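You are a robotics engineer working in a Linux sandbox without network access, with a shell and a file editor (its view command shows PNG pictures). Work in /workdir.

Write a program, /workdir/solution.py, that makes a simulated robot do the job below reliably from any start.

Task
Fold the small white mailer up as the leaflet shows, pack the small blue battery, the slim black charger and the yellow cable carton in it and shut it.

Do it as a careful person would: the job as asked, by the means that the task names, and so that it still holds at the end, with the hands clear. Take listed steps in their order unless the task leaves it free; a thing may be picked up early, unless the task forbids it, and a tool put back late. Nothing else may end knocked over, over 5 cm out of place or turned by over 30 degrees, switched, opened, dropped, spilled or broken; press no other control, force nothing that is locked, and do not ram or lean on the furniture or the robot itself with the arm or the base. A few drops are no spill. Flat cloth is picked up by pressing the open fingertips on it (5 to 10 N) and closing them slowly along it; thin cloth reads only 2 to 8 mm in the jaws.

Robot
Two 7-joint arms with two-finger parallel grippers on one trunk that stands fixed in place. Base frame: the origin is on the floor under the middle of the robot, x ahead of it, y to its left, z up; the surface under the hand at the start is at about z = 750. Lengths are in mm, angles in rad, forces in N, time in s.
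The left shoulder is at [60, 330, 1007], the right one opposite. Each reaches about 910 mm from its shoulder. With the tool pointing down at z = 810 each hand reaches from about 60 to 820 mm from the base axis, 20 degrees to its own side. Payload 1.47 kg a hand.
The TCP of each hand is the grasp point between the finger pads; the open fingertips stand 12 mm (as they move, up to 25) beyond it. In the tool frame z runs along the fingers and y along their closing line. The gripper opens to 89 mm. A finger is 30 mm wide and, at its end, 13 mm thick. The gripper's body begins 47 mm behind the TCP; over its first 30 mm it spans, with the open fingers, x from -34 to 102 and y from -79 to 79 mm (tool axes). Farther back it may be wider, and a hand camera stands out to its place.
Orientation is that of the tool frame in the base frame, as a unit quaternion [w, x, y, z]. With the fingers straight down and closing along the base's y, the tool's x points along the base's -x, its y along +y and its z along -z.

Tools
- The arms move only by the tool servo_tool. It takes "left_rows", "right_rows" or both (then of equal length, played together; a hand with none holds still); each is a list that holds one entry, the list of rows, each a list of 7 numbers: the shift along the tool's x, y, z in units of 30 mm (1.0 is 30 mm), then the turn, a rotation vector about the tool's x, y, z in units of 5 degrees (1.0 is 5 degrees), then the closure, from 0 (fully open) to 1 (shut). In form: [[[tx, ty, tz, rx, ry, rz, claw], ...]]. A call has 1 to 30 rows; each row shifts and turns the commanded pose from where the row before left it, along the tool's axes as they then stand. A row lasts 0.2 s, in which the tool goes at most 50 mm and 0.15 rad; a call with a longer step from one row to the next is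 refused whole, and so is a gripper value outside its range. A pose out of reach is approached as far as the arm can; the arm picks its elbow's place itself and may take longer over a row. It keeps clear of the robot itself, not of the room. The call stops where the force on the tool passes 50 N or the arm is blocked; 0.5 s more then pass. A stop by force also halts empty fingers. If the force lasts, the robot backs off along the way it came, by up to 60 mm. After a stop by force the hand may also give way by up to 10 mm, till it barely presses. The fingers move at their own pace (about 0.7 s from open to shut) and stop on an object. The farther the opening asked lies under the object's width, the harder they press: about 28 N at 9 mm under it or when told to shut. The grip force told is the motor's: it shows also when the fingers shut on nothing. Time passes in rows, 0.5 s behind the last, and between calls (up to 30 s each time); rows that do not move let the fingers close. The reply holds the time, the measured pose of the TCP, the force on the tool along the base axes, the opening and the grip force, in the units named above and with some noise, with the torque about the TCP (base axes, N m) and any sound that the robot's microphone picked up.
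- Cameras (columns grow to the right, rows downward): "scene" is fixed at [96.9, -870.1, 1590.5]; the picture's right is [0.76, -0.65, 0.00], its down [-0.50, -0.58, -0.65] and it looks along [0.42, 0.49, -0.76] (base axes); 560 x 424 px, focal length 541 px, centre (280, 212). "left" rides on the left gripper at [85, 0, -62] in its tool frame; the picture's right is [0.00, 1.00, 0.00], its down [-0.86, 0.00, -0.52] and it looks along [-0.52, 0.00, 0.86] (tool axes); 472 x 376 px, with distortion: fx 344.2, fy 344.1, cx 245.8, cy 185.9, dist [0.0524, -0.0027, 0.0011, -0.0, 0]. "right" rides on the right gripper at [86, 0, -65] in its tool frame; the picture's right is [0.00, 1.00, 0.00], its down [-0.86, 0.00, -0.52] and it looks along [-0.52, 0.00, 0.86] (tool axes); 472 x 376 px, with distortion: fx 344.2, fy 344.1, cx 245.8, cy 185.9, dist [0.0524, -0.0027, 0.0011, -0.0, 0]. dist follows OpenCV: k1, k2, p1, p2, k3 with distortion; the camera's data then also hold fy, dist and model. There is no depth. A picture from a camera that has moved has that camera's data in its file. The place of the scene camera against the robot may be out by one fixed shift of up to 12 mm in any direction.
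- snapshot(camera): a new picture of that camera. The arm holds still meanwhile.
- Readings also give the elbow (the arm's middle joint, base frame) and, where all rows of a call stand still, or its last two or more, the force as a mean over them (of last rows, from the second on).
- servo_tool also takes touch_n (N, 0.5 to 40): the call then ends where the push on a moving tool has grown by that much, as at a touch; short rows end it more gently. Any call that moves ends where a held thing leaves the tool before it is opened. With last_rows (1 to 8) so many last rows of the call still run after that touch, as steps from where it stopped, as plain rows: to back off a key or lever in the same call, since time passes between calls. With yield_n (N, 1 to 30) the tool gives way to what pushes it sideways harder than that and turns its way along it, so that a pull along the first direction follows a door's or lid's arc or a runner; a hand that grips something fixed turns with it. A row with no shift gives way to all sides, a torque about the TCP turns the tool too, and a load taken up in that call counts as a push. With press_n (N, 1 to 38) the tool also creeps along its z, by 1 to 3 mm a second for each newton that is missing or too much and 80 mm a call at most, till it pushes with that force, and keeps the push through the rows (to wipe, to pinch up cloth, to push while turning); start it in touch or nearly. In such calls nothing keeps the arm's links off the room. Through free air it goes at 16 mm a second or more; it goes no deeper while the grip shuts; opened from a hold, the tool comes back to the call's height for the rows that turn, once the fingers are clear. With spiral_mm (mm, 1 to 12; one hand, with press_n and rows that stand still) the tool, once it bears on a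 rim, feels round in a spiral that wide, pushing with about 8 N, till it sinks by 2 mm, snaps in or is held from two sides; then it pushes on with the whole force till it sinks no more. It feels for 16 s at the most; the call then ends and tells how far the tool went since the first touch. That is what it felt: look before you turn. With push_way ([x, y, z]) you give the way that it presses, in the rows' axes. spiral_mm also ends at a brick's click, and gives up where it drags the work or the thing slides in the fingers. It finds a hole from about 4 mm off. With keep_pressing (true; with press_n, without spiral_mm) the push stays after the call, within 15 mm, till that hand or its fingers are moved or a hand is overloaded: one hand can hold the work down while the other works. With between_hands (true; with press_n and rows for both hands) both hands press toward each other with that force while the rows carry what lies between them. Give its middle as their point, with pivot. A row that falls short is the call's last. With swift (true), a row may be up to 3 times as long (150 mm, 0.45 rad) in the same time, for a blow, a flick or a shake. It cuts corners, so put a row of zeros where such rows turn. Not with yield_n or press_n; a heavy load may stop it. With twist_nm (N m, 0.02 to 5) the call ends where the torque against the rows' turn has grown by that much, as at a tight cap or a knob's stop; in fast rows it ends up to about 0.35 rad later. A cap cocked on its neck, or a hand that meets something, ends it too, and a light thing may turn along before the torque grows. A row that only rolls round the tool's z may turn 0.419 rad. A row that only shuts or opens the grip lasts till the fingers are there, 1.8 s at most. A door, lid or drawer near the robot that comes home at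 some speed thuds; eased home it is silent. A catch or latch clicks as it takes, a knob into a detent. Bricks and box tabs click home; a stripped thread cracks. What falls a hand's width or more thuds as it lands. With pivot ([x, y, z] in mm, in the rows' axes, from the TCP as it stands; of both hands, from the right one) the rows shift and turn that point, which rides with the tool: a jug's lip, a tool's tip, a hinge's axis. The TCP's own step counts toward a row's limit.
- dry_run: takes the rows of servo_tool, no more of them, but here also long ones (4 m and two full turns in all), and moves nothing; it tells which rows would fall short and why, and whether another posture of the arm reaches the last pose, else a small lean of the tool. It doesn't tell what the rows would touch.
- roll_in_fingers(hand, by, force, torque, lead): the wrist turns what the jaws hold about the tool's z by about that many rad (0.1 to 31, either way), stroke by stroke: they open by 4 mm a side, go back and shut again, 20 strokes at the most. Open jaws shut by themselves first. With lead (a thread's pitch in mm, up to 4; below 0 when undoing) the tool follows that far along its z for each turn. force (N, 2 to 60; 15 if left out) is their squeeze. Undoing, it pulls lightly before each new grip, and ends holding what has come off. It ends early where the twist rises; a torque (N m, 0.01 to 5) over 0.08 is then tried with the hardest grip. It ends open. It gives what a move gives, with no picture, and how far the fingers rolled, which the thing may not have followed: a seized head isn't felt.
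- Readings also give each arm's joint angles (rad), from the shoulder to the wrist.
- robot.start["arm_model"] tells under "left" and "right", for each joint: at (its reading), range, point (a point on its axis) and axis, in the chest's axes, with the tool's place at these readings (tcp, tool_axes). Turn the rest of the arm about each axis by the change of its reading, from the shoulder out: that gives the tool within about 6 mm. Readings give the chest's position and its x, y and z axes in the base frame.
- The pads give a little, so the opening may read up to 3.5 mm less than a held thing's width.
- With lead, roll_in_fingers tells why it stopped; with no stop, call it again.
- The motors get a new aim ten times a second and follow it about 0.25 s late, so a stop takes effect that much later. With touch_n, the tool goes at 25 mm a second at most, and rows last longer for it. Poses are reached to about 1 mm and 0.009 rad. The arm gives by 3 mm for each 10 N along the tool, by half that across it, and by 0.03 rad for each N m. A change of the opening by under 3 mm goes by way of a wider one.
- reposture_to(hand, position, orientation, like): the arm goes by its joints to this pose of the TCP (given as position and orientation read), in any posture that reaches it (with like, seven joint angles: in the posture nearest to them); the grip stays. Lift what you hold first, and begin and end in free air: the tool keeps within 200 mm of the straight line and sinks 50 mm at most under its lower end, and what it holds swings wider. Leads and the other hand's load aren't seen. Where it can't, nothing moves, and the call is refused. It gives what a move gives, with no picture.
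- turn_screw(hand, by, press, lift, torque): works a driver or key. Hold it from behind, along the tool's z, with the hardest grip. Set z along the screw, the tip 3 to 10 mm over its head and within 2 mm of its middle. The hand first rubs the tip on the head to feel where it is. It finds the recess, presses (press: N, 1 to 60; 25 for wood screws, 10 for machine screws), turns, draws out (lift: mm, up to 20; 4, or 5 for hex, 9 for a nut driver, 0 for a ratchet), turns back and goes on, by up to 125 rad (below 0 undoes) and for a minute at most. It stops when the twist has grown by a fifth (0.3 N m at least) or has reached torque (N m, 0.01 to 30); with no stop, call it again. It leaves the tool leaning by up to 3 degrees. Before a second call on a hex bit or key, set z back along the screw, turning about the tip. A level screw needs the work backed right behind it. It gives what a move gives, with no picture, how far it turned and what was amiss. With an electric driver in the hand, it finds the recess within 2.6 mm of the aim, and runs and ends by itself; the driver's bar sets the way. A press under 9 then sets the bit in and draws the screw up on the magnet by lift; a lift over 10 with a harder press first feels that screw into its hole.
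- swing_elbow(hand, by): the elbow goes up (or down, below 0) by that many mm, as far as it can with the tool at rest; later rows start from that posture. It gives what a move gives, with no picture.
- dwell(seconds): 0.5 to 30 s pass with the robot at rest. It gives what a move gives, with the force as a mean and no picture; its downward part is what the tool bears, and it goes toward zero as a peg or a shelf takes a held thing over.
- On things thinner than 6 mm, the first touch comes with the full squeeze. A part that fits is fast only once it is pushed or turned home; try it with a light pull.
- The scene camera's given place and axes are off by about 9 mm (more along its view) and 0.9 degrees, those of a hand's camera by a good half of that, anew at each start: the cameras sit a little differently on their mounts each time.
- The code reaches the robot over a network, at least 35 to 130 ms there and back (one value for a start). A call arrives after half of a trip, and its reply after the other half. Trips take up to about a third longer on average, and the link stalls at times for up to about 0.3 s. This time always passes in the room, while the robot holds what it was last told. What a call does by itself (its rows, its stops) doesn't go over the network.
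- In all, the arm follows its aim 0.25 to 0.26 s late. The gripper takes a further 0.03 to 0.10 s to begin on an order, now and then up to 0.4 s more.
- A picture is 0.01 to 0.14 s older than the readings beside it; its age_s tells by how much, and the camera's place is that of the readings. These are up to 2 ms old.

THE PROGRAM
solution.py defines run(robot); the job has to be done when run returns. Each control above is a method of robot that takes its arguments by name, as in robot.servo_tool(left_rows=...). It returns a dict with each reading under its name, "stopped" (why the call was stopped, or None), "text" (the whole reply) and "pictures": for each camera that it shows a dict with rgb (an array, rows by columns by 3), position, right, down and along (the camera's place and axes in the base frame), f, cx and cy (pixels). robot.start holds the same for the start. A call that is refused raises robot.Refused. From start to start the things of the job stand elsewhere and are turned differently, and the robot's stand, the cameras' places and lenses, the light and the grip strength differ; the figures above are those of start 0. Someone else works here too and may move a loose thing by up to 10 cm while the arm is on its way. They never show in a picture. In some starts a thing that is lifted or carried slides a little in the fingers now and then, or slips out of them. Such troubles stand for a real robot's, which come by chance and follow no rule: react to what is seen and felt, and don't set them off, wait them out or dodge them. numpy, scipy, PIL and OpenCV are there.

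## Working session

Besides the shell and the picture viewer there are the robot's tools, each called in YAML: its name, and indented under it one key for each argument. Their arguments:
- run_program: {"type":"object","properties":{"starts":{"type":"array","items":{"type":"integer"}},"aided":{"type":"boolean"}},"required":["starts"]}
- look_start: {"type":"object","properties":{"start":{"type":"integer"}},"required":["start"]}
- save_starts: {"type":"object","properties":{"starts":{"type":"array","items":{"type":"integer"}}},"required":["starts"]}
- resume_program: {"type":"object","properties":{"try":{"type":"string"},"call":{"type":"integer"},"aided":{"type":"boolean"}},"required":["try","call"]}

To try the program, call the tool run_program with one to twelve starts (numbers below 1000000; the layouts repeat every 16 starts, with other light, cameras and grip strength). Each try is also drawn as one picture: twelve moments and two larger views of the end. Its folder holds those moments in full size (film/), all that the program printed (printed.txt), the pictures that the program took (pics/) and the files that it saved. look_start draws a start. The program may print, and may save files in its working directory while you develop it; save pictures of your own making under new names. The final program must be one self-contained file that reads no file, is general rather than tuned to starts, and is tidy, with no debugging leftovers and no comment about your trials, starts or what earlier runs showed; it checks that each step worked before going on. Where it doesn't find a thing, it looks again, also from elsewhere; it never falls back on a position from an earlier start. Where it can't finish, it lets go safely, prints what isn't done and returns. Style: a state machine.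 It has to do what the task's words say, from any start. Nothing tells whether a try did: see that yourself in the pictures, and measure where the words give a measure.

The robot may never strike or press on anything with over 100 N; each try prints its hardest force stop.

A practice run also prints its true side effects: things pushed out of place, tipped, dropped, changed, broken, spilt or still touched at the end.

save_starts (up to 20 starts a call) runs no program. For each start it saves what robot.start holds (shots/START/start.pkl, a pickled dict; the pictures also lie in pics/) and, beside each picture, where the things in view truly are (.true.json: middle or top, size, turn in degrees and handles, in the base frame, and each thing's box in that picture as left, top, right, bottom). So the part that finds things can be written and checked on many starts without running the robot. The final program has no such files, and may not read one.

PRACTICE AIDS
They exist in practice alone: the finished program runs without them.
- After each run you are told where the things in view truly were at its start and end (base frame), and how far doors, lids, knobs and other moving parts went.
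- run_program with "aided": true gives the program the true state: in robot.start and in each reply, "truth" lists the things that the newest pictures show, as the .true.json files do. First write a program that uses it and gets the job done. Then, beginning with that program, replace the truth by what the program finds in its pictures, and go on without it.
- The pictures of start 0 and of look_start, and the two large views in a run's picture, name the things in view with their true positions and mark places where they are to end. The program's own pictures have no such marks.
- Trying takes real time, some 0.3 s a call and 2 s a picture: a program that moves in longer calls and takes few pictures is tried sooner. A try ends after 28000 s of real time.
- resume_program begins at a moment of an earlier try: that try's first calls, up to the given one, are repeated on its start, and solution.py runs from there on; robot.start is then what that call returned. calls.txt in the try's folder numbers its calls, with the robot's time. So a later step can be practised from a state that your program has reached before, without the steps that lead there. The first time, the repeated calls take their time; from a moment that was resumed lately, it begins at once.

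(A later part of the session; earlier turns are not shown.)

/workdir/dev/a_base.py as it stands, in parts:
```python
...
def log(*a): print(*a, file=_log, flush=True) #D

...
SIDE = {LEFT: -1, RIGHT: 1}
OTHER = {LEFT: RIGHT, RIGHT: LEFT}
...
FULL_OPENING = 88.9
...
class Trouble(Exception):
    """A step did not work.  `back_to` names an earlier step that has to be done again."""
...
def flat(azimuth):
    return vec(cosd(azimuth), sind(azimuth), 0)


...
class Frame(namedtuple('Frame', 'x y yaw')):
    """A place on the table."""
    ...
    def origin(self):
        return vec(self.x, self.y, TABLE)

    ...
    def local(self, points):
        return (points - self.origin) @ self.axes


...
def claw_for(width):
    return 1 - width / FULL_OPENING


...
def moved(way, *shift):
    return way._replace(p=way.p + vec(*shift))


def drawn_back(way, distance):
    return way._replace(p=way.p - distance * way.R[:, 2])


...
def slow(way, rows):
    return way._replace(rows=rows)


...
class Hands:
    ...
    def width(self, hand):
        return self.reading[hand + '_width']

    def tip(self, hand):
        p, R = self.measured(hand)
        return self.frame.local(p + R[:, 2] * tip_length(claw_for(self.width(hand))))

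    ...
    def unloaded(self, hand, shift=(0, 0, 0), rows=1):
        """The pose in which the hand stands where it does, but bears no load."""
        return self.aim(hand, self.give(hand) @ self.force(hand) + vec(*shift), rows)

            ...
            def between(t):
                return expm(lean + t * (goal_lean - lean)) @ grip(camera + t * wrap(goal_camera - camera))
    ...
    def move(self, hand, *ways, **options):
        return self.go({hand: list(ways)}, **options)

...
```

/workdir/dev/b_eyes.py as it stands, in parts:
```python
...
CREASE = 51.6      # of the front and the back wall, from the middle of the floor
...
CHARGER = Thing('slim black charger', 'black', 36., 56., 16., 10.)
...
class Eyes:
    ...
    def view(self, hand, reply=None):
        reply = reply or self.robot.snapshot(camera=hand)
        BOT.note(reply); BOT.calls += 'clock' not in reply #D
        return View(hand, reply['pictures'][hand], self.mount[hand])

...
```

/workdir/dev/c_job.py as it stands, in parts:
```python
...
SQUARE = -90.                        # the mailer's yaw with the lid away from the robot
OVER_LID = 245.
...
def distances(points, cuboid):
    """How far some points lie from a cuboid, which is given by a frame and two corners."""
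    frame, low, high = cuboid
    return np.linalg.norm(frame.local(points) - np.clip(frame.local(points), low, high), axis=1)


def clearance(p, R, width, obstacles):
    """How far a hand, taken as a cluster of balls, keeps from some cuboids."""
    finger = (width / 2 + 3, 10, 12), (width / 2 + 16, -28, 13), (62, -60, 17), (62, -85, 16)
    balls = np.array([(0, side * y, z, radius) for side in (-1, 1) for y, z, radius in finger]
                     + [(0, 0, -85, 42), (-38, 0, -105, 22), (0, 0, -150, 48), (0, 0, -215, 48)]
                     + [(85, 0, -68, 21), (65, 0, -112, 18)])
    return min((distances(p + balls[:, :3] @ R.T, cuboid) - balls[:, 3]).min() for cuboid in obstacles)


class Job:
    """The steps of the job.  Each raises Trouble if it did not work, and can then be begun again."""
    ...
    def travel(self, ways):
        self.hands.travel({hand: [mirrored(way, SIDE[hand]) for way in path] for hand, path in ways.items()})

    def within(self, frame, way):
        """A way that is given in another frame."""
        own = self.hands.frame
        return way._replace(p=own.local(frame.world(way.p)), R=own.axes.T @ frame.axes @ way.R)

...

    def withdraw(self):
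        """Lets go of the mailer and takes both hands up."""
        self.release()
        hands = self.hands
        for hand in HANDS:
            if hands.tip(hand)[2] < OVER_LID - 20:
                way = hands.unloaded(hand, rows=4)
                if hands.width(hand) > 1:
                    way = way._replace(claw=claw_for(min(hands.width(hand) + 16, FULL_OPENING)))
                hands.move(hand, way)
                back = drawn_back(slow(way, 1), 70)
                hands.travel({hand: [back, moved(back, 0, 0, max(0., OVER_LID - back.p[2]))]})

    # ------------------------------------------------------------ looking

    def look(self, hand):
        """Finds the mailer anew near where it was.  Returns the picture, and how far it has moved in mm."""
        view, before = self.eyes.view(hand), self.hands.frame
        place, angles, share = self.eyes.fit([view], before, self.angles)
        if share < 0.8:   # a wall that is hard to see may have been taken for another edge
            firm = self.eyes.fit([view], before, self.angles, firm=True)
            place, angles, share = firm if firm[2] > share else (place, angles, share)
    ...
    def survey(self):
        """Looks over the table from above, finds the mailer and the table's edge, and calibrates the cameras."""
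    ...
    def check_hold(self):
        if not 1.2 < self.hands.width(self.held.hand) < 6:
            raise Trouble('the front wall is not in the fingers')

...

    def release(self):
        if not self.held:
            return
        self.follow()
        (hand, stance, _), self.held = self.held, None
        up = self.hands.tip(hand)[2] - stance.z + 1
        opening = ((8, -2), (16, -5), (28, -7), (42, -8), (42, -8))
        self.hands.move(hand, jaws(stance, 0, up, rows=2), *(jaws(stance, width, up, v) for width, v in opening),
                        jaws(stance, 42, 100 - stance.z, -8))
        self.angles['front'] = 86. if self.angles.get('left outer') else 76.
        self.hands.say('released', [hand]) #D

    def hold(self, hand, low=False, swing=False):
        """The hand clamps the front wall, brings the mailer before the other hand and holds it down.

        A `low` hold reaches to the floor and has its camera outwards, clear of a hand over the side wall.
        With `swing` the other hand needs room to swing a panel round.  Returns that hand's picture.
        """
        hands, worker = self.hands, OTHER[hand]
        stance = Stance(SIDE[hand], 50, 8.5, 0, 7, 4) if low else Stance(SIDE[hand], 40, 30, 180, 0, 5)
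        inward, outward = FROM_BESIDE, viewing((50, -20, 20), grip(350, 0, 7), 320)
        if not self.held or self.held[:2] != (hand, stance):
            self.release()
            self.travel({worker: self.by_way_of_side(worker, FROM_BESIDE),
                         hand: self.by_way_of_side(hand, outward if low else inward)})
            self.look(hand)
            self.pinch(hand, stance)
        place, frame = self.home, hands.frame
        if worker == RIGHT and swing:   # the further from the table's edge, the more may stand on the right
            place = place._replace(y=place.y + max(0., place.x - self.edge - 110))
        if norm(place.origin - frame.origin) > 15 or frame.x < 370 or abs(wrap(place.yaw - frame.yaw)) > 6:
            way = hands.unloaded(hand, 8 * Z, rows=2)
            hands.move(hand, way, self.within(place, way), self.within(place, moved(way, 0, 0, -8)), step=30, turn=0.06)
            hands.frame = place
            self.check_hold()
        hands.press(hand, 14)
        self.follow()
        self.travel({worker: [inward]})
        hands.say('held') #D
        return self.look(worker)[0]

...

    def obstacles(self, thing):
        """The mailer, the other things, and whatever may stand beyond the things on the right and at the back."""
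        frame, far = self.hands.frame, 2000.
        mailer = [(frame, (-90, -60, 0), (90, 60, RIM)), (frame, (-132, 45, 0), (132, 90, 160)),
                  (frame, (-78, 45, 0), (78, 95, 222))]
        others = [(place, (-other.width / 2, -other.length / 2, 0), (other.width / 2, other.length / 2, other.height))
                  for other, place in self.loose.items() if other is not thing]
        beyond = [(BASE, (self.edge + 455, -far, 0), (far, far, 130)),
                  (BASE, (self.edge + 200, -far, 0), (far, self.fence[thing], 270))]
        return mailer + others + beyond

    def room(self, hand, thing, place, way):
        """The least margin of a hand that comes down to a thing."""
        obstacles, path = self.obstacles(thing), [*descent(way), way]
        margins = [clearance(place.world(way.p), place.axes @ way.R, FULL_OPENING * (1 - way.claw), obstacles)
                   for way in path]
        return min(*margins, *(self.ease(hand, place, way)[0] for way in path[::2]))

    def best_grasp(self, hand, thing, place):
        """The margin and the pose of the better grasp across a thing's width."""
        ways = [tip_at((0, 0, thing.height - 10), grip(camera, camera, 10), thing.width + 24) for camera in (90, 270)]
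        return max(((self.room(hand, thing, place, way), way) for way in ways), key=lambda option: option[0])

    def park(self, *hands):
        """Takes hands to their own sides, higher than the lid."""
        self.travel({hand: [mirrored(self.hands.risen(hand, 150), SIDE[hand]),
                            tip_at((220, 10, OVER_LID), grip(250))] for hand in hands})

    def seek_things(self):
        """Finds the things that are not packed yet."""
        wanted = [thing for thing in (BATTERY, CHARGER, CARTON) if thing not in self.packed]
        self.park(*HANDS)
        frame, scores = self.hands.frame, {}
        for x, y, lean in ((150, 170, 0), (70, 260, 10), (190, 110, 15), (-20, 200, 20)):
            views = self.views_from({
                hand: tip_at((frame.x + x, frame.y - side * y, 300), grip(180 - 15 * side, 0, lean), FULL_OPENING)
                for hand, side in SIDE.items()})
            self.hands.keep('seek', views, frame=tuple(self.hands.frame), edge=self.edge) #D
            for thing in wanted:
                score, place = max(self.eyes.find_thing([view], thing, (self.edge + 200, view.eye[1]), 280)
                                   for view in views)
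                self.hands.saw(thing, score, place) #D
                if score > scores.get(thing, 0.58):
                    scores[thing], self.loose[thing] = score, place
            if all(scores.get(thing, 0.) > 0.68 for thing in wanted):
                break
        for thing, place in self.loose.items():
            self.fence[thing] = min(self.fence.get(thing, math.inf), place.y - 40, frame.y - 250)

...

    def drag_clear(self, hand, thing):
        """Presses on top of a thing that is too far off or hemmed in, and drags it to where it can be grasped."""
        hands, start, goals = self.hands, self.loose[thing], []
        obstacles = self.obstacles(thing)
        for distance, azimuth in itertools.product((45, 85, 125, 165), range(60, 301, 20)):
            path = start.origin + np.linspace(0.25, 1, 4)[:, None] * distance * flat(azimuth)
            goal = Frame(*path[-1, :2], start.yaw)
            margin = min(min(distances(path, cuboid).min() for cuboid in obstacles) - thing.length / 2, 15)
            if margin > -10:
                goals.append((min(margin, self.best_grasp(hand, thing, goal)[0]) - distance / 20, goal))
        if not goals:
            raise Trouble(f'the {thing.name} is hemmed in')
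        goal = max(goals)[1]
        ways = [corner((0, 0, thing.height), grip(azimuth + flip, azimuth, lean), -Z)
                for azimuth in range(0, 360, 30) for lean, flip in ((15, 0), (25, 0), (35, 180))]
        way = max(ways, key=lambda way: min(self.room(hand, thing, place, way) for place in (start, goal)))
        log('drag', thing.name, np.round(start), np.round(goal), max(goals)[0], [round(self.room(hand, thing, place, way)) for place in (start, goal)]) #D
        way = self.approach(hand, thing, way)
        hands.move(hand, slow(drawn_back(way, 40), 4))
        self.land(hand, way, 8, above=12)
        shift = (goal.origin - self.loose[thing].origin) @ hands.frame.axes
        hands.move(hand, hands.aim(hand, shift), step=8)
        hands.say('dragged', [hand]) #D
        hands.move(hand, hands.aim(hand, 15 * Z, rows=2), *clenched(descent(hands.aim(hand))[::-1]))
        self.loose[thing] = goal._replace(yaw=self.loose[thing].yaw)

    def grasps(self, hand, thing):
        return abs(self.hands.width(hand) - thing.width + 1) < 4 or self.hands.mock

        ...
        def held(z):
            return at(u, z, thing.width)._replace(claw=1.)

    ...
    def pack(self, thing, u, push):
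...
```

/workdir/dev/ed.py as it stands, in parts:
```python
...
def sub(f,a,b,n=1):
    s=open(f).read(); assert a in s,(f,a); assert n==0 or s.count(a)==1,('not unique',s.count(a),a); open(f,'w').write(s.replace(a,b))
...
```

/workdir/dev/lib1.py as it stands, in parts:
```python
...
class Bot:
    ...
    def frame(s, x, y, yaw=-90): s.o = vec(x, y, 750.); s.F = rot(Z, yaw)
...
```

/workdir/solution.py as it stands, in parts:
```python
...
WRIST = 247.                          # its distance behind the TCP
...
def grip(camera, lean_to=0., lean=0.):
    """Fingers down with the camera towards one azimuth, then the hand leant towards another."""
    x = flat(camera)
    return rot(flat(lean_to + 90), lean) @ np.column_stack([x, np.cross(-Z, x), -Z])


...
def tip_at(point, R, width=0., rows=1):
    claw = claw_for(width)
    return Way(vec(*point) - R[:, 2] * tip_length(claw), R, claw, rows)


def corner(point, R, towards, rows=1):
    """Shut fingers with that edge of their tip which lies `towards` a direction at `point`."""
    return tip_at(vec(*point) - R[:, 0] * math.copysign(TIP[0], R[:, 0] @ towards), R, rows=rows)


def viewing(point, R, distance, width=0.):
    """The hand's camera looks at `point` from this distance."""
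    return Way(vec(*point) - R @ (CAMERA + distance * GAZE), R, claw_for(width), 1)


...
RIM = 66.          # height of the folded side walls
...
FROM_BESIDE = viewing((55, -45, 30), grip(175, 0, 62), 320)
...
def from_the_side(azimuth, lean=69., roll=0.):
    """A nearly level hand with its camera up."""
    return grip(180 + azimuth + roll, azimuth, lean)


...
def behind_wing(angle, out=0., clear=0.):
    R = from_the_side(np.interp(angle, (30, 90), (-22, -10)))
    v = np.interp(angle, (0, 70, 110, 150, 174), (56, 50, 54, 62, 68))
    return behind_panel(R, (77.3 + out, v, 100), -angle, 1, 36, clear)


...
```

```bash
cd /workdir; python3 - <<'E'
exec(open('/workdir/solution.py').read())
w=FROM_BESIDE; print(np.round(w.p), np.round(w.p-WRIST*w.R[:,2]))
for w in (corner((85.5, 0, RIM), grip(175, -5, 82), -Z), behind_wing(0,50,28), tip_at((170,-10,125),from_the_side(-10)), viewing((0, 0, RIM), grip(175, 0, 75), 300)): print(np.round(w.p), np.round(w.p-WRIST*w.R[:,2]))
E
grep -h -l "mailer is not where" runs/0[678]*/printed.txt | wc -l; grep -h "TROUBLE the mailer is not where" -B1 -A3 runs/0[78]*/log.txt | cut -c1-150 | head -50
```

```text
[204. -38. 201.] [422. -38. 317.]
[107.  -2.  84.] [351. -23. 119.]
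[184.  87. 109.] [398.   0. 197.]
[192. -14. 134.] [420. -54. 222.]
[170.   6. 185.] [409.   6. 249.]
15
   [40] look share 0.66 moved (-5.4 -1.3 -0.8) at [387.0, 46.0, 255.0] {'front': 85} err (-3.9 2.0 -1.0)
TROUBLE the mailer is not where it was
[40] trouble t=92 l(-55 115 131)F(0 -0 0) r(11 -9 195)F(-0 -1 0) fw=83 rfe=-17 M(-2 -3 2) y0 t0
== break the back crease cpu 30
   REFUSED it found no way there; nothing moved
--
   [127] look share 0.53 moved (2.6 -3.7 0.7) at [340.0, 18.0, 272.0] {'front': 96, 'back': 88, 'lid': -9, 'tipped': 0} err (2.4 1.0 -0.3)
TROUBLE the mailer is not where it was
[127] trouble t=266 l(-182 -38 190)F(-0 1 0) r(183 -38 189)F(-0 0 0) lbe=-20 lfe=-17 rbe=-20 rfe=-17 M(0 -5 2) y1 t0
== fold the right ears cpu 50
   [139] look share 0.88 moved (0.0 0.0 0.0) at [340.0, 20.0, 272.0] {'front': 71, 'back': 87, 'lid': 4, 'tipped': 0} err (-0.4 1.3 -0.1)
--
   [346] look share 0.68 moved (2.3 -2.6 0.2) at [371.0, 33.0, -90.0] {'front': 88, 'back': 86, 'lid': -4, 'tipped': 0} err (0.5 -1.9 0.2)
TROUBLE the mailer is not where it was
[350] trouble t=751 l(-192 266 8)F(-0 -0 -2)w55.1 r(220 10 246)F(-0 1 0) lbe=89 low=90 rbe=89 rfe=89 riw=90 row=90 rwt=89 M(2 -1 1) y-0 t0
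== pack the battery cpu 92
   [361] look share 0.88 moved (0.0 0.0 0.0) at [373.0, 34.0, -90.0] {'front': 88, 'back': 85, 'lid': 4, 'tipped': 0} err (-1.1 -0.2 -0.3)
--
   [90] look share 0.53 moved (2.0 -3.3 1.1) at [395.0, 14.0, 271.0] {'front': 96, 'back': 90, 'lid': -14, 'tipped': 0} err (1.5 0.6 0.1)
TROUBLE the mailer is not where it was
[90] trouble t=182 l(-183 -37 189)F(0 -1 0) r(183 -38 190)F(-0 0 -1) lbe=-18 lfe=-11 rbe=-18 rfe=-11 M(1 -4 1) y1 t0
== fold the right ears cpu 35
   [102] look share 0.91 moved (0.0 0.0 0.0) at [393.0, 16.0, 271.0] {'front': 86, 'back': 87, 'lid': 3, 'tipped': 0} err (-0.5 -0.7 0.1)
--
   [105] look share 0.67 moved (-9.7 34.6 2.7) at [384.0, -34.0, 273.0] {'front': 60, 'back': 87, 'lid': 9, 'tipped': 0} err (-9.2 1.5 0.2)
TROUBLE the mailer is not where it was
[105] trouble t=211 l(-183 -38 190)F(-0 -0 1) r(184 -38 191)F(-0 -0 0) lbe=-28 M(-0 33 1) y2 t0
== fold the right ears cpu 36
   [117] look share 0.86 moved (0.0 0.0 0.0) at [384.0, -44.0, 273.0] {'front': 60, 'back': 86, 'lid': 3, 'tipped': 0} err (0.6 0.5 0.1)
--
   [142] look share 0.37 moved (-6.1 0.8 -1.2) at [385.0, -38.0, 272.0] {'front': 62, 'back': 91, 'lid': 2, 'tipped': 0} err (4.3 19.7 -7.4)
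TROUBLE the mailer is not where it was
[142] trouble t=290 l(-183 -38 190)F(-1 0 -0) r(183 -38 188)F(-1 -0 -0) lbe=-28 M(-8 -19 1) y6 t0
== fold the right ears cpu 47
   [154] look share 0.89 moved (0.0 0.0 0.0) at [365.0, -37.0, 279.0] {'front': 59, 'back': 83, 'lid': 2, 'tipped': 0} err (0.2 0.2 0.2)
--
   [372] look share 0.65 moved (32.1 8.5 -1.3) at [405.0, -9.0, 270.0] {'front': 86, 'back': 87, 'lid': 0, 'tipped': 0} err (-0.5 0.5 -0.4)
TROUBLE the mailer is not where it was
[372] trouble t=748 l(-183 -38 190)F(-1 1 0) r(182 -38 190)F(-0 -0 1) lfe=89 llw=86 lwt=89 l=6 rbe=90 rfe=90 riw=85 rlw=90 row=90 rwt=94 tf=57 M(33 8 
== shut the lid cpu 68
   [384] look share 0.90 moved (0.0 0.0 0.0) at [405.0, -9.0, 270.0] {'front': 85, 'back': 93, 'lid': 6, 'tipped': 0} err (-1.0 0.5 0.4)
--
   [94] look share 0.69 moved (1.5 -2.5 0.9) at [447.0, 14.0, -89.0] {'front': 96, 'back': 88, 'lid': 5, 'tipped': 0} err (0.2 0.6 -0.5)
TROUBLE the mailer is not where it was
[94] trouble t=188 l(-182 -38 190)F(1 -0 1) r(183 -38 190)F(-1 -1 0) lbe=-24 lfe=-10 rbe=-24 rfe=-10 M(1 -3 2) y1 t0
== fold the right ears cpu 37
   [107] look share 0.85 moved (0.0 0.0 0.0) at [444.0, 15.0, -89.0] {'front': 80, 'back': 90, 'lid': 3, 'tipped': 0} err (-0.6 -1.7 -0.2)
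```

```bash
cd /workdir && grep -n "self.home" dev/c_job.py | cut -c1-170; cat dev/build.sh dev/final.sh dev/ed.py; sed -n 268,276p runs/084_start191/calls.txt; grep -n "def mirrored" -A8 dev/a_base.py; grep -n "class Frame" -A22 dev/a_base.py
```

```text
130:        self.home = None     # the place near that edge where the mailer is worked on
229:                self.home = self.home or Frame(x, y, SQUARE)
287:        place, frame = self.home, hands.frame
313:        start, goal = self.hands.frame, self.home
472:        hands.travel({OTHER[worker]: [hands.risen(OTHER[worker], 200), self.within(self.home, aside)]})
499:        if norm(hands.frame.origin - self.home.origin) > 35 or abs(wrap(hands.frame.yaw - SQUARE)) > 12:
535:        self.home = self.home._replace(x=max(self.home.x, 380.))   # hands that work from the side need more room
872:        hand = LEFT if self.loose.get(thing, self.home).y > self.hands.frame.y else RIGHT
#!/bin/bash
cd /workdir/dev; cat "$@" > /workdir/solution.py; python3 -m py_compile /workdir/solution.py
#!/bin/bash
# builds the tidy program into $1 (default solution.py)
cd /workdir/dev; out=${1:-/workdir/solution.py}
cat a_base.py b_eyes.py c_job.py | grep -v '#D$' | sed -E 's/ and not (self\.)?hands\.mock//; s/ or (self\.)?hands\.mock//' | cat -s > /tmp/f.py
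python3 - "$out" <<'P'
import re,sys
s=open('/tmp/f.py').read()
s=re.sub(r'\n+\n(?=(def |class |# ------))', '\n\n\n', s)
s=re.sub(r'(\n# -----[^\n]*)\n\n\n', r'\1\n\n', s)
s=re.sub(r'(\n    [^\n]*)\n\n(?=[A-Za-z#])', lambda m: m.group(1)+('\n\n\n' if not m.group(1).rstrip().endswith(('))',"LEFT),")) or 'return' in m.group(1) else '\n\n'), s)
open(sys.argv[1],'w').write(s.rstrip('\n')+'\n')
P
python3 -m py_compile $out; grep -n "mock\|log(\|#D\|truth\|BOT\|STOP" $out; wc -l $out
A,B,C='/workdir/dev/a_base.py','/workdir/dev/b_eyes.py','/workdir/dev/c_job.py'
def sub(f,a,b,n=1):
    s=open(f).read(); assert a in s,(f,a); assert n==0 or s.count(a)==1,('not unique',s.count(a),a); open(f,'w').write(s.replace(a,b))
def between(f,a,b,new):
    s=open(f).read(); assert s.count(a)==1,(s.count(a),a); i=s.index(a); j=s.index(b,i+1); open(f,'w').write(s[:i]+new+s[j:])
268 532.0 s servo_tool
269 533.0 s servo_tool
270 533.1 s snapshot
271 534.5 s servo_tool
272 536.6 s servo_tool
273 538.1 s servo_tool
274 540.3 s servo_tool
275 540.4 s snapshot
276 540.5 s snapshot
170:def mirrored(way, side):
171-    if side > 0:
172-        return way
173-    mirror = np.diag([-1., 1, 1])
174-    return way._replace(p=mirror @ way.p, R=mirror @ way.R @ np.diag([1., -1, 1]))
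175-
176-
177-# ---------------------------------------------------------------- motion
178-
91:class Frame(namedtuple('Frame', 'x y yaw')):
92-    """A place on the table."""
93-
94-    @property
95-    def origin(self):
96-        return vec(self.x, self.y, TABLE)
97-
98-    @property
99-    def axes(self):
100-        return rot(Z, self.yaw)
101-
102-    def world(self, points):
103-        return points @ self.axes.T + self.origin
104-
105-    def local(self, points):
106-        return (points - self.origin) @ self.axes
107-
108-
109-BASE = Frame(0., 0., 0.)
110-
111-
112-# ---------------------------------------------------------------- hand poses
113-
```

```bash
cd /workdir && PYTHONPATH=dev python3 - <<'E'
from ed import *
between(C,"    def withdraw(self):","    # ------------------------------------------------------------ looking",'''    def rise(self, hand):
        """Opens a hand a little and takes it up, higher than the lid."""
        hands = self.hands
        if hands.tip(hand)[2] < OVER_LID - 20:
            way = hands.unloaded(hand, rows=4)
            if hands.width(hand) > 1:
                way = way._replace(claw=claw_for(min(hands.width(hand) + 16, FULL_OPENING)))
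            hands.move(hand, way)
            back = drawn_back(slow(way, 1), 70)
            hands.travel({hand: [back, moved(back, 0, 0, max(0., OVER_LID - back.p[2]))]})

    def withdraw(self):
        """Lets go of the mailer and takes both hands up."""
        self.release()
        for hand in HANDS:
            self.rise(hand)

''')
sub(C,'''            way = hands.unloaded(hand, 8 * Z, rows=2)
            hands.move(hand, way, self.within(place, way), self.within(place, moved(way, 0, 0, -8)), step=30, turn=0.06)
            hands.frame = place
            self.check_hold()
''','''            self.shift_to(place)
''')
sub(C,'''    def release(self):
''','''    def shift_to(self, place):
        """The holding hand lifts the front wall a little and takes the mailer to a place."""
        hands, hand = self.hands, self.held.hand
        way = hands.unloaded(hand, 8 * Z, rows=2)
        hands.move(hand, way, self.within(place, way), self.within(place, moved(way, 0, 0, -8)), step=30, turn=0.06)
        hands.frame = place
        self.check_hold()

    def release(self):
''')
sub(C,'''def clearance(p, R, width, obstacles):''','''def open_mailer(frame):
    """The cuboids around the box, the wings and the lid."""
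    return [(frame, (-90, -60, 0), (90, 60, RIM)), (frame, (-132, 45, 0), (132, 90, 160)),
            (frame, (-78, 45, 0), (78, 95, 222))]


def clearance(p, R, width, obstacles):''')
between(C,"    def obstacles(self, thing):","        others = [",'''    def obstacles(self, thing, mailer):
        """The mailer, the other things, and whatever may stand beyond the things on the right and at the back."""
        far = 2000.
''')
sub(C,"        return mailer + others + beyond","        return open_mailer(mailer) + others + beyond")
sub(C,"obstacles, path = self.obstacles(thing), [","obstacles, path = self.obstacles(thing, self.hands.frame), [")
sub(C,"((150, 170, 0), (70, 260, 10), (190, 110, 15), (-20, 200, 20)):","((150, 170, 0), (70, 260, 10), (190, 110, 15), (-20, 200, 20), (160, 110, 30)):")
sub(C,'''                if score > scores.get(thing, 0.58):
''','''                inside = all(abs(frame.local(place.origin)[:2]) < (80, CREASE))
                if score > scores.get(thing, 0.58) and not inside:
''')
between(C,"    def drag_clear(self, hand, thing):","        ways = [corner((0, 0, thing.height)",'''    def free_place(self, hand, thing, mailer):
        """A place where a thing can be grasped, and to which the way is free with the mailer standing as given."""
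        start, obstacles, goals = self.loose[thing], self.obstacles(thing, mailer), []
        for distance, azimuth in itertools.product((45, 85, 125, 165, 205), range(60, 301, 20)):
            path = start.origin + np.linspace(0.25, 1, 4)[:, None] * distance * flat(azimuth)
            goal = Frame(*path[-1, :2], start.yaw)
            margin = min(min(distances(path, cuboid).min() for cuboid in obstacles) - thing.length / 2, 15)
            if margin > -10:
                goals.append((min(margin, self.best_grasp(hand, thing, goal)[0]) - distance / 20, goal))
        if not goals:
            raise Trouble(f'the {thing.name} is hemmed in')
        log('free place', round(max(goals)[0])) #D
        return max(goals)[1]

    def drag(self, hand, thing, goal):
        """Presses on top of a thing and drags it."""
        hands, start = self.hands, self.loose[thing]
''')
sub(C,"np.round(goal), max(goals)[0], [round","np.round(goal), [round")
sub(C,'''    def grasps(self, hand, thing):''','''    def drag_clear(self, hand, thing):
        """Frees a thing that is too far off or hemmed in.  If the mailer is in the way, it is held aside meanwhile."""
        place, mailer = self.loose[thing], self.hands.frame
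        if min(distances(place.origin[None], cuboid)[0] for cuboid in open_mailer(mailer)) > 30:
            self.drag(hand, thing, self.free_place(hand, thing, mailer))
            return
        self.hold(OTHER[hand])
        self.park(hand)
        aside = self.home._replace(y=self.home.y + 140 * SIDE[hand])
        goal = self.free_place(hand, thing, aside)
        self.shift_to(aside)
        try:
            self.drag(hand, thing, goal)
        finally:
            self.rise(hand)
            self.shift_to(self.home)
        self.release()
        self.park(OTHER[hand])

    def grasps(self, hand, thing):''')
E
cat > dev/x3.py <<'E'

def run(robot):
    job = Job(robot); hands = job.hands
    for h in HANDS: job.eyes.view(h)
    job.edge = 280; hands.frame = Frame(374, 4, SQUARE); job.home = Frame(380, 4, SQUARE)
    job.angles = {'front': 86., 'back': 86., 'lid': 1., **{f'{h} {n}': 90. for h in HANDS for n in ('outer', 'top', 'inner', 'front ear', 'back ear')}}
    job.withdraw(); job.survey()
    for _ in range(3):
        try:
            job.pack(CHARGER, -17., -1); print('DONE', job.packed); return
        except (Trouble, robot.Refused) as trouble:
            print('TROUBLE', trouble); job.loose = {}; job.withdraw()
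E
dev/build.sh a_base.py b_eyes.py c_job.py x3.py; grep -n "BOT\b\|^STOP\|def log" dev/*.py | grep -E "a_base|b_eyes|c_job" | cut -c1-200; sed -n 283,292p runs/084_start191/calls.txt | tr '\n' ';'
```

```text
dev/a_base.py:18:STOP = None #D
dev/a_base.py:19:def log(*a): print(*a, file=_log, flush=True) #D
dev/a_base.py:78:def logm(R):
dev/a_base.py:260:        self.calls = 0; self.card = {}; self.mock = type(robot).__name__ == 'Fake'; globals()['BOT'] = self; self.truth = {} #D
dev/a_base_swing.py:18:STOP = None #D
dev/a_base_swing.py:19:def log(*a): print(*a, file=_log, flush=True) #D
dev/a_base_swing.py:77:def logm(R):
dev/a_base_swing.py:262:        self.calls = 0; self.card = {}; self.mock = type(robot).__name__ == 'Fake'; globals()['BOT'] = self; self.truth = {} #D
dev/b_eyes.py:188:        BOT.note(reply); BOT.calls += 'clock' not in reply #D
dev/b_eyes_old.py:171:        BOT.note(reply); BOT.calls += 'clock' not in reply #D
283 552.0 s snapshot;284 552.1 s snapshot;285 556.3 s servo_tool;286 557.5 s servo_tool;287 560.1 s servo_tool;288 561.5 s servo_tool;289 563.1 s servo_tool;290 563.2 s snapshot;291 563.3 s snapshot;292 568.2 s servo_tool;
```

resume_program:
  try: "084_start191"
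  call: 274
  aided: true

```text
start 191: the program ran to its end; ended at 740 s after 104 calls; force stops 0; side effects: none; picture: runs/085_start191/film.png
truly, at the start (base frame, mm): small white mailer middle [478.0, 22.0, 751.0], turned -81.0 degrees; small blue battery middle [532.0, 260.0, 759.0], turned 156.0 degrees; small white mailer inside top [482.0, 23.0, 753.0], turned -81.0 degrees; slim black charger middle [591.0, -328.0, 758.0], turned 149.0 degrees; yellow cable carton middle [651.0, -177.0, 758.0], turned -46.0 degrees; small white mailer left front ear middle [381.0, 116.0, 751.0], turned to 0.0 degrees (shut 90.0, open 0.0); small white mailer left outer wall middle [459.0, 141.0, 752.0], turned to 0.0 degrees (shut 90.0, open 0.0); small white mailer front wall middle [396.0, 10.0, 751.0], turned to 0.0 degrees (shut 90.0, open 0.0); small white mailer left wall top middle [454.0, 175.0, 752.0], turned to 0.0 degrees (shut 90.0, open 0.0); mailer leaflet middle [595.0, -617.0, 883.0], turned -91.0 degrees; small white mailer left inner wall middle [449.0, 209.0, 752.0], turned to 0.0 degrees (shut 90.0, open 0.0); small white mailer left back ear middle [542.0, 141.0, 751.0], turned to 0.0 degrees (shut 90.0, open 0.0); small white mailer back wall middle [560.0, 35.0, 751.0], turned to -0.0 degrees (shut 90.0, open 0.0); small white mailer right front ear middle [413.0, -97.0, 751.0], turned to 0.0 degrees (shut 90.0, open 0.0); small white mailer right outer wall middle [496.0, -96.0, 752.0], turned to 0.0 degrees (shut 90.0, open 0.0); small white mailer left lid wing middle [625.0, 146.0, 751.0], turned to 0.0 degrees (shut 90.0, open 0.0)
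truly, at the end (base frame, mm): small white mailer middle [374.0, 2.0, 751.0], turned -91.0 degrees; small blue battery middle [534.0, 260.0, 759.0], turned 157.0 degrees; small white mailer inside top [378.0, 2.0, 753.0], turned -91.0 degrees; slim black charger middle [546.0, -237.0, 778.0], turned 149.0 degrees; yellow cable carton middle [651.0, -177.0, 758.0], turned -46.0 degrees; small white mailer right lid wing middle [436.0, -98.0, 864.0], turned to 0.3 degrees (shut 90.0, open 0.0); small white mailer left lid wing middle [437.0, 102.0, 864.0], turned to 1.3 degrees (shut 90.0, open 0.0); small white mailer tuck flap middle [444.0, 2.0, 941.0], turned to 1.0 degrees (shut 90.0, open 0.0); small white mailer left wall top middle [375.0, 88.0, 815.0], turned to 90.5 degrees (shut 90.0, open 0.0); small white mailer lid middle [437.0, 2.0, 864.0], turned to 0.5 degrees (shut 90.0, open 0.0); small white mailer right wall top middle [374.0, -83.0, 814.0], turned to 91.0 degrees (shut 90.0, open 0.0); small white mailer left outer wall middle [375.0, 91.0, 783.0], turned to 89.5 degrees (shut 90.0, open 0.0); small white mailer left back ear middle [407.0, 87.0, 784.0], turned to 89.4 degrees (shut 90.0, open 0.0); small white mailer left inner wall middle [375.0, 84.0, 784.0], turned to 88.9 degrees (shut 90.0, open 0.0); small white mailer right outer wall middle [374.0, -86.0, 783.0], turned to 89.5 degrees (shut 90.0, open 0.0); small white mailer right inner wall middle [374.0, -79.0, 784.0], turned to 88.4 degrees (shut 90.0, open 0.0)
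truly, parts that move: small white mailer left front ear turns from 90 (shut) to 0 (open) degrees: 0 at the start, -33.1 to 172 on the way, 89.4 at the end; small white mailer left outer wall turns from 90 (shut) to 0 (open) degrees: 0 at the start, -0.1 to 91.1 on the way, 89.5 at the end; small white mailer front wall turns from 90 (shut) to 0 (open) degrees: 0 at the start, 0 to 148.7 on the way, 85.2 at the end; small white mailer left wall top turns from 90 (shut) to 0 (open) degrees: 0 at the start, -0.8 to 91.6 on the way, 90.5 at the end; small white mailer left inner wall turns from 90 (shut) to 0 (open) degrees: 0 at the start, -0.5 to 109.1 on the way, 88.9 at the end; small white mailer left back ear turns from 90 (shut) to 0 (open) degrees: 0 at the start, -34.4 to 172 on the way, 89.4 at the end; small white mailer back wall turns from 90 (shut) to 0 (open) degrees: -0 at the start, -0 to 150.8 on the way, 84.2 at the end; small white mailer right front ear turns from 90 (shut) to 0 (open) degrees: 0 at the start, -33.1 to 172 on the way, 89.4 at the end
TROUBLE the slim black charger is not where it was
TROUBLE the slim black charger is not to be seen in the mailer
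TROUBLE the slim black charger is not where it was
```

```bash
cd /workdir && cut -c1-170 runs/085_start191/log.txt | head -60; ls runs/085_start191/pics/*.png | xargs -n1 basename | tr '\n' ' '
```

```text
   [10] look share 0.74 moved (0.0 0.0 0.0) at [373.0, 1.0, -90.0] {'front': 88, 'back': 82, 'lid': 2} err (0.7 -0.5 0.8)
edge 280 {'left': [0.0, 0.0, 0.0, 0.0, 0.0, 0.0], 'right': [0.0, 0.0, 0.0, 0.0, 0.0, 0.0]}
   [20] saw small blue battery 0.86 [535.0, 261.0, 158.0] err 1 1 0
   [20] saw slim black charger 0.49 [737.0, 125.0, 92.0] err 117 379 -58
   [20] saw yellow cable carton 0.92 [652.0, -178.0, 134.0] err 1 -1 -0
   [24] saw small blue battery 0.84 [536.0, 260.0, 156.0] err 2 -0 -1
   [24] saw slim black charger 0.50 [708.0, 114.0, 69.0] err 88 368 -80
   [24] saw yellow cable carton 0.91 [652.0, -177.0, 134.0] err 1 -0 -0
   [28] saw small blue battery 0.84 [535.0, 261.0, 156.0] err 1 1 -1
   [28] saw slim black charger 0.58 [630.0, -261.0, 52.0] err 10 -7 84
   [28] saw yellow cable carton 0.94 [650.0, -178.0, 134.0] err -1 -1 -0
   [32] saw small blue battery 0.83 [537.0, 261.0, 158.0] err 3 1 0
   [32] saw slim black charger 0.35 [553.0, 71.0, 15.0] err -67 325 46
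   [32] saw yellow cable carton 0.18 [643.0, -174.0, 156.0] err -8 3 22
   [36] saw small blue battery 0.82 [536.0, 261.0, 156.0] err 2 1 -1
   [36] saw slim black charger 0.51 [658.0, 16.0, 106.0] err 38 270 -42
   [36] saw yellow cable carton 0.93 [654.0, -179.0, 134.0] err 3 -2 -0
free place 7
drag slim black charger [ 630. -261.   52.] [ 550. -232.   52.] [20, 48]
   [39] saw slim black charger 0.67 [616.0, -283.0, 176.0] err -4 -29 26
   [49] saw small blue battery 0.86 [535.0, 261.0, 158.0] err 1 1 0
   [49] saw slim black charger 0.49 [739.0, 125.0, 90.0] err 119 379 -59
   [49] saw yellow cable carton 0.92 [651.0, -179.0, 134.0] err 0 -2 -0
   [53] saw small blue battery 0.85 [536.0, 260.0, 158.0] err 2 -0 0
   [53] saw slim black charger 0.50 [710.0, 114.0, 72.0] err 90 368 -77
   [53] saw yellow cable carton 0.91 [652.0, -177.0, 134.0] err 1 -0 -0
   [57] saw small blue battery 0.85 [535.0, 261.0, 156.0] err 1 1 -1
   [57] saw slim black charger 0.58 [632.0, -263.0, 51.0] err 12 -9 82
   [57] saw yellow cable carton 0.93 [652.0, -179.0, 134.0] err 1 -2 -0
   [61] saw small blue battery 0.83 [537.0, 261.0, 158.0] err 3 1 0
   [61] saw slim black charger 0.38 [263.0, 446.0, 0.0] err -357 700 31
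   [61] saw yellow cable carton 0.19 [643.0, -176.0, 154.0] err -8 1 20
   [65] saw small blue battery 0.82 [537.0, 261.0, 156.0] err 3 1 -1
   [65] saw slim black charger 0.51 [653.0, 20.0, 110.0] err 33 274 -40
   [65] saw yellow cable carton 0.94 [652.0, -179.0, 135.0] err 1 -2 1
   [68] look share 0.98 moved (-1.2 2.7 0.1) at [376.0, 3.0, -90.0] {'front': 88, 'back': 83, 'lid': 2} err (-0.6 2.2 0.8)
   [68] saw slim black charger 0.44 [334.0, -64.0, 3.0] err -286 190 34
   [74] saw small blue battery 0.86 [535.0, 261.0, 158.0] err 1 1 0
   [74] saw slim black charger 0.49 [738.0, 125.0, 90.0] err 118 379 -59
   [74] saw yellow cable carton 0.92 [652.0, -177.0, 134.0] err 1 -0 -0
   [78] saw small blue battery 0.84 [536.0, 259.0, 158.0] err 2 -1 0
   [78] saw slim black charger 0.50 [713.0, 113.0, 69.0] err 93 367 -80
   [78] saw yellow cable carton 0.91 [653.0, -177.0, 134.0] err 2 0 -0
   [82] saw small blue battery 0.85 [536.0, 261.0, 156.0] err 2 1 -1
   [82] saw slim black charger 0.59 [630.0, -262.0, 52.0] err 10 -8 84
   [82] saw yellow cable carton 0.94 [650.0, -179.0, 134.0] err -1 -2 -0
   [86] saw small blue battery 0.83 [536.0, 261.0, 158.0] err 2 1 0
   [86] saw slim black charger 0.41 [554.0, 76.0, 112.0] err -66 330 -36
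   [86] saw yellow cable carton 0.20 [644.0, -176.0, 152.0] err -7 1 18
   [90] saw small blue battery 0.82 [536.0, 261.0, 156.0] err 2 1 -1
   [90] saw slim black charger 0.51 [654.0, 17.0, 108.0] err 34 271 -41
   [90] saw yellow cable carton 0.93 [653.0, -179.0, 134.0] err 2 -2 -0
free place 7
drag slim black charger [ 630. -262.   52.] [ 550. -233.   52.] [20, 47]
   [93] saw slim black charger 0.66 [617.0, -285.0, 176.0] err -3 -31 26
[99] dragged t=730 r(243 184 60)F(0 3 9) low=90 lwt=90 rbe=89 rfe=89 riw=88 row=90 rwt=91 M(1 -2 1) y-1 t0
grasp slim black charger 11 142
   [102] saw slim black charger 0.44 [567.0, -256.0, 44.0] err 21 -19 74
320_left.png 321_right.png 324_left.png 325_right.png 328_left.png 329_right.png 339_left.png 340_right.png 343_left.png 344_right.png 347_left.png 348_right.png 352_left.png 353_right.png 356_left.png 357_right.png 360_right.png 370_left.png 371_right.png 374_left.png 375_right.png 378_left.png 379_right.png 382_left.png 383_right.png 386_left.png 387_right.png 390_left.png 396_left.png 397_right.png 400_left.png 401_right.png 404_left.png 405_right.png 408_left.png 409_right.png 412_left.png 413_right.png 417_right.png 426_right.png 
```

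View /workdir/runs/085_start191/film.png

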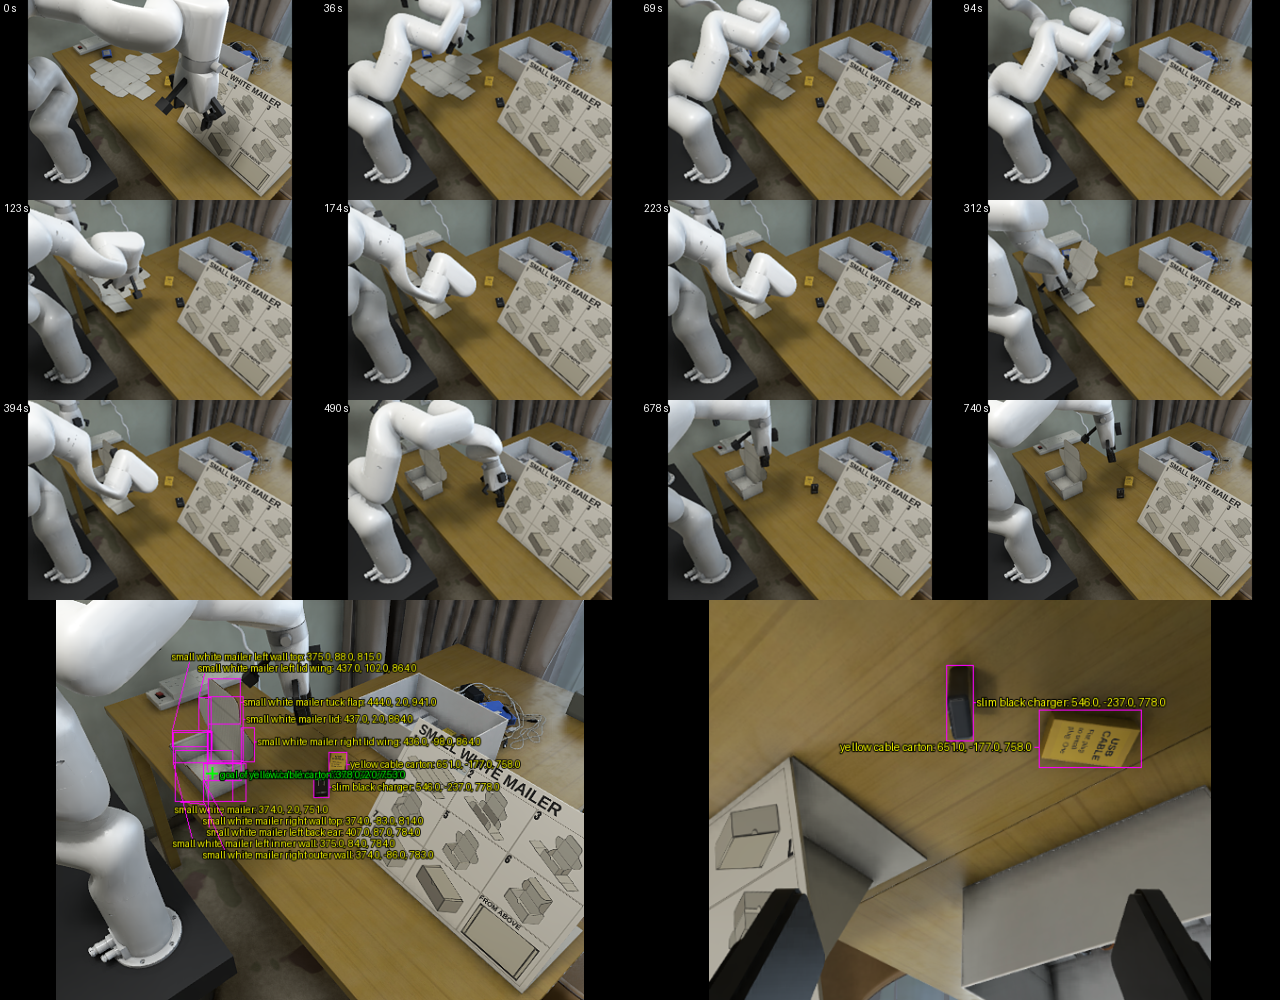

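```bash
cd /workdir && grep -n "^def search" -A48 dev/b_eyes.py; grep -n "def colour" -A26 dev/b_eyes.py; grep -n "def smoothed" -A10 dev/b_eyes.py; grep -n "^def tip_at" -A8 dev/a_base.py;  grep -n "^def drawn_back" -A4 dev/a_base.py; cat dev/vt.py | head -40
```

```text
150:def search(views, images, outlines, middle, span, yaws, cell, ring):
151-    """Lays a thing's silhouette on the table at all places and yaws, and returns the best score and place.
152-
153-    `images(view)` gives the evidence for lying inside the silhouette and in a ring around it.
154-    """
155-    reach = max(np.abs(outline[:, :2]).max() for outline in outlines)
156-    half, cells = int((1.5 * reach + 40 + ring) / cell), int(span / cell)
157-    maps = [[view.plan(image, middle, half + cells, cell) for image in images(view)] for view in views]
158-    disc = cv2.getStructuringElement(cv2.MORPH_ELLIPSE, (2 * round(ring / cell) + 1,) * 2)
159-    best = (-math.inf, None)
160-    for yaw in yaws:
161-        frame, scores = Frame(*middle[:2], yaw), 0.
162-        for view, (within, around) in zip(views, maps):
163-            inside = np.zeros((2 * half + 1,) * 2, np.uint8)
164-            for outline in outlines:
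165-                points = (view.on_table(frame.world(outline)) - frame.origin)[:, 1::-1] / cell + half
166-                cv2.fillPoly(inside, [np.round(8 * points).astype(np.int32)], 1, shift=3)
167-            for image, shape in ((within, inside), (around, cv2.dilate(inside, disc) - inside)):
168-                weights = shape.astype(np.float32) / max(1, int(shape.sum()))
169-                scores = scores + cv2.matchTemplate(image, weights, cv2.TM_CCORR) / (2 * len(views))
170-        index = np.unravel_index(scores.argmax(), scores.shape)
171-        if scores[index] > best[0]:
172-            best = float(scores[index]), Frame(*(vec(*middle[:2]) + (vec(*index) - cells) * cell), yaw)
173-    return best
174-
175-
176-class Eyes:
177-    """Finds the mailer and the things with the hand cameras, which it first calibrates on the flat blank."""
178-
179-    # The creases whose angles are fitted too, and how far these may be off.
180-    SHAKY = {'front': 6., 'back': 10., 'lid': 8., 'tipped': 10.}
181-
182-    def __init__(self, robot):
183-        self.robot = robot
184-        self.mount = {hand: np.zeros(6) for hand in HANDS}
185-
186-    def view(self, hand, reply=None):
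187-        reply = reply or self.robot.snapshot(camera=hand)
188-        BOT.note(reply); BOT.calls += 'clock' not in reply #D
189-        return View(hand, reply['pictures'][hand], self.mount[hand])
190-
191-    @staticmethod
192-    def rim(view, frame, faces, spacing=6.):
193-        """Points along the outermost edges of the panels as the camera sees them, and which way these run."""
194-        eye, points, along = frame.local(view.eye), [], []
195-        for outline, normal in faces.values():
196-            runs = np.roll(outline, -1, 0) - outline
197-            sight = np.cross(runs, outline - eye)
198-            faces_out = np.sign((sight * (outline - outline.mean(0))).sum(1) * (sight @ normal))
130:    def colour(self, name, place, packed):
131-        """How much each pixel looks like one of the things, as it lies on the table or in the mailer."""
132-        red, green, blue = cv2.split(self.rgb)
133-        blueness = (blue - red) / self.level
134-        if name == 'blue':
135-            return ramp(blueness, 0.2, 0.35)
136-        if name == 'black':
137-            shade, grey = green / self.smoothed(green, cv2.MORPH_CLOSE, place, 55), ramp(self.pale, 0.72, 0.9)
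138-            dark = grey * ramp(shade, 0.7, 0.5) if packed else \
139-                np.maximum(grey * ramp(green / self.level, 1.3, 1.1), ramp(shade, 0.5, 0.35))
140-            return dark * ramp(blueness, 0.45, 0.3)
141-        yellowish = ramp(self.pale, 0.66, 0.56)
142-        if packed:
143-            return yellowish
144-        wood = self.pale < 0.66
145-        chroma = np.where(wood, green - blue, np.median((green - blue)[wood]) if wood.any() else 1.)
146-        around = self.smoothed(self.smoothed(chroma, cv2.MORPH_CLOSE, place, 10), cv2.MORPH_OPEN, place, 55)
147-        return yellowish * ramp(chroma / (around + 1), 1.1, 1.3)
148-
149-
150-def search(views, images, outlines, middle, span, yaws, cell, ring):
151-    """Lays a thing's silhouette on the table at all places and yaws, and returns the best score and place.
152-
153-    `images(view)` gives the evidence for lying inside the silhouette and in a ring around it.
154-    """
155-    reach = max(np.abs(outline[:, :2]).max() for outline in outlines)
156-    half, cells = int((1.5 * reach + 40 + ring) / cell), int(span / cell)
125:    def smoothed(self, image, how, place, length):
126-        """The image without its dark (how: closing) or bright (opening) details under this length at a place."""
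127-        size = 1 + 2 * round(length / 2 * self.picture['f'] / norm(vec(*place[:2], TABLE) - self.eye))
128-        return cv2.morphologyEx(np.asarray(image, np.float32), how, np.ones((size, size)))
129-
130-    def colour(self, name, place, packed):
131-        """How much each pixel looks like one of the things, as it lies on the table or in the mailer."""
132-        red, green, blue = cv2.split(self.rgb)
133-        blueness = (blue - red) / self.level
134-        if name == 'blue':
135-            return ramp(blueness, 0.2, 0.35)
139:def tip_at(point, R, width=0., rows=1):
140-    claw = claw_for(width)
141-    return Way(vec(*point) - R[:, 2] * tip_length(claw), R, claw, rows)
142-
143-
144-def corner(point, R, towards, rows=1):
145-    """Shut fingers with that edge of their tip which lies `towards` a direction at `point`."""
146-    return tip_at(vec(*point) - R[:, 0] * math.copysign(TIP[0], R[:, 0] @ towards), R, rows=rows)
147-
158:def drawn_back(way, distance):
159-    return way._replace(p=way.p - distance * way.R[:, 2])
160-
161-
162-def turned(way, point, R):
"""offline vision tests"""
import sys,os,glob,json,time,types; os.makedirs('/tmp/mock',exist_ok=True); os.chdir('/tmp/mock')
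exec(open('/workdir/dev/a_base.py').read()+open('/workdir/dev/b_eyes.py').read())
def pic(f):
    c=json.load(open(f[:-4]+'.json')); c['rgb']=cv2.imread(f)[:,:,::-1].copy(); return c
def truth(i):
    T={}
    for f in glob.glob(f'/workdir/shots/{i%16}/pics/*.true.json'):
        t=json.load(open(f)); T.update({x['name']:x for x in (t if isinstance(t,list) else t['things'])})
    return T
def V(e,f):
    h='left' if 'left' in os.path.basename(f) else 'right'; return View(h,pic(f),e.mount[h])
def overlay(v,place=None,angles={},seen=None,boxes=(),sc=1):
    im=cv2.resize(np.ascontiguousarray(v.picture['rgb'][:,:,::-1]),None,fx=sc,fy=sc,interpolation=cv2.INTER_CUBIC); P=lambda p:np.round(((v.project(p)+.5)*sc-.5)*8).astype('i4')
    if place:
        for o,n in folded(angles).values(): cv2.polylines(im,[P(place.world(o+n*1.4))],True,(0,0,255),1,shift=3)
    for t,pl in boxes:
        cv2.polylines(im,[P(pl.world(np.array([(x*t.width/2,y*t.length/2,t.height) for x,y in((-1,-1),(1,-1),(1,1),(-1,1))])))],True,(255,0,255),1,shift=3)
    if seen:
        for q in seen[2]: cv2.circle(im,tuple(np.round((q+.5)*sc-.5).astype(int)),1,(0,255,0),-1)
    return im
def show(ims,cols=3):
    ims=list(ims); ims+=[ims[0]*0]*(-len(ims)%cols); cv2.imwrite('/workdir/pics/a.png',np.vstack([np.hstack(ims[i:i+cols]) for i in range(0,len(ims),cols)]))
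import pickle
def load(f):
    d=pickle.load(open(f if f[0]=='/' else '/workdir/runs/'+f,'rb')); d['views']=[View(*p) for p in d['pictures']]; t=d['truth'].get('small white mailer')
    if t: d['true']=Frame(*t['centre'][:2],t['yaw'])
    nm=lambda n:n[19:].replace(' wall top',' top').replace(' wall','').replace('lid wing','wing').replace('tuck ','')
    d['ta']={nm(n):x['now'] for n,x in d['truth'].items() if 'now' in x and 'mailer' in n}
    return d
```

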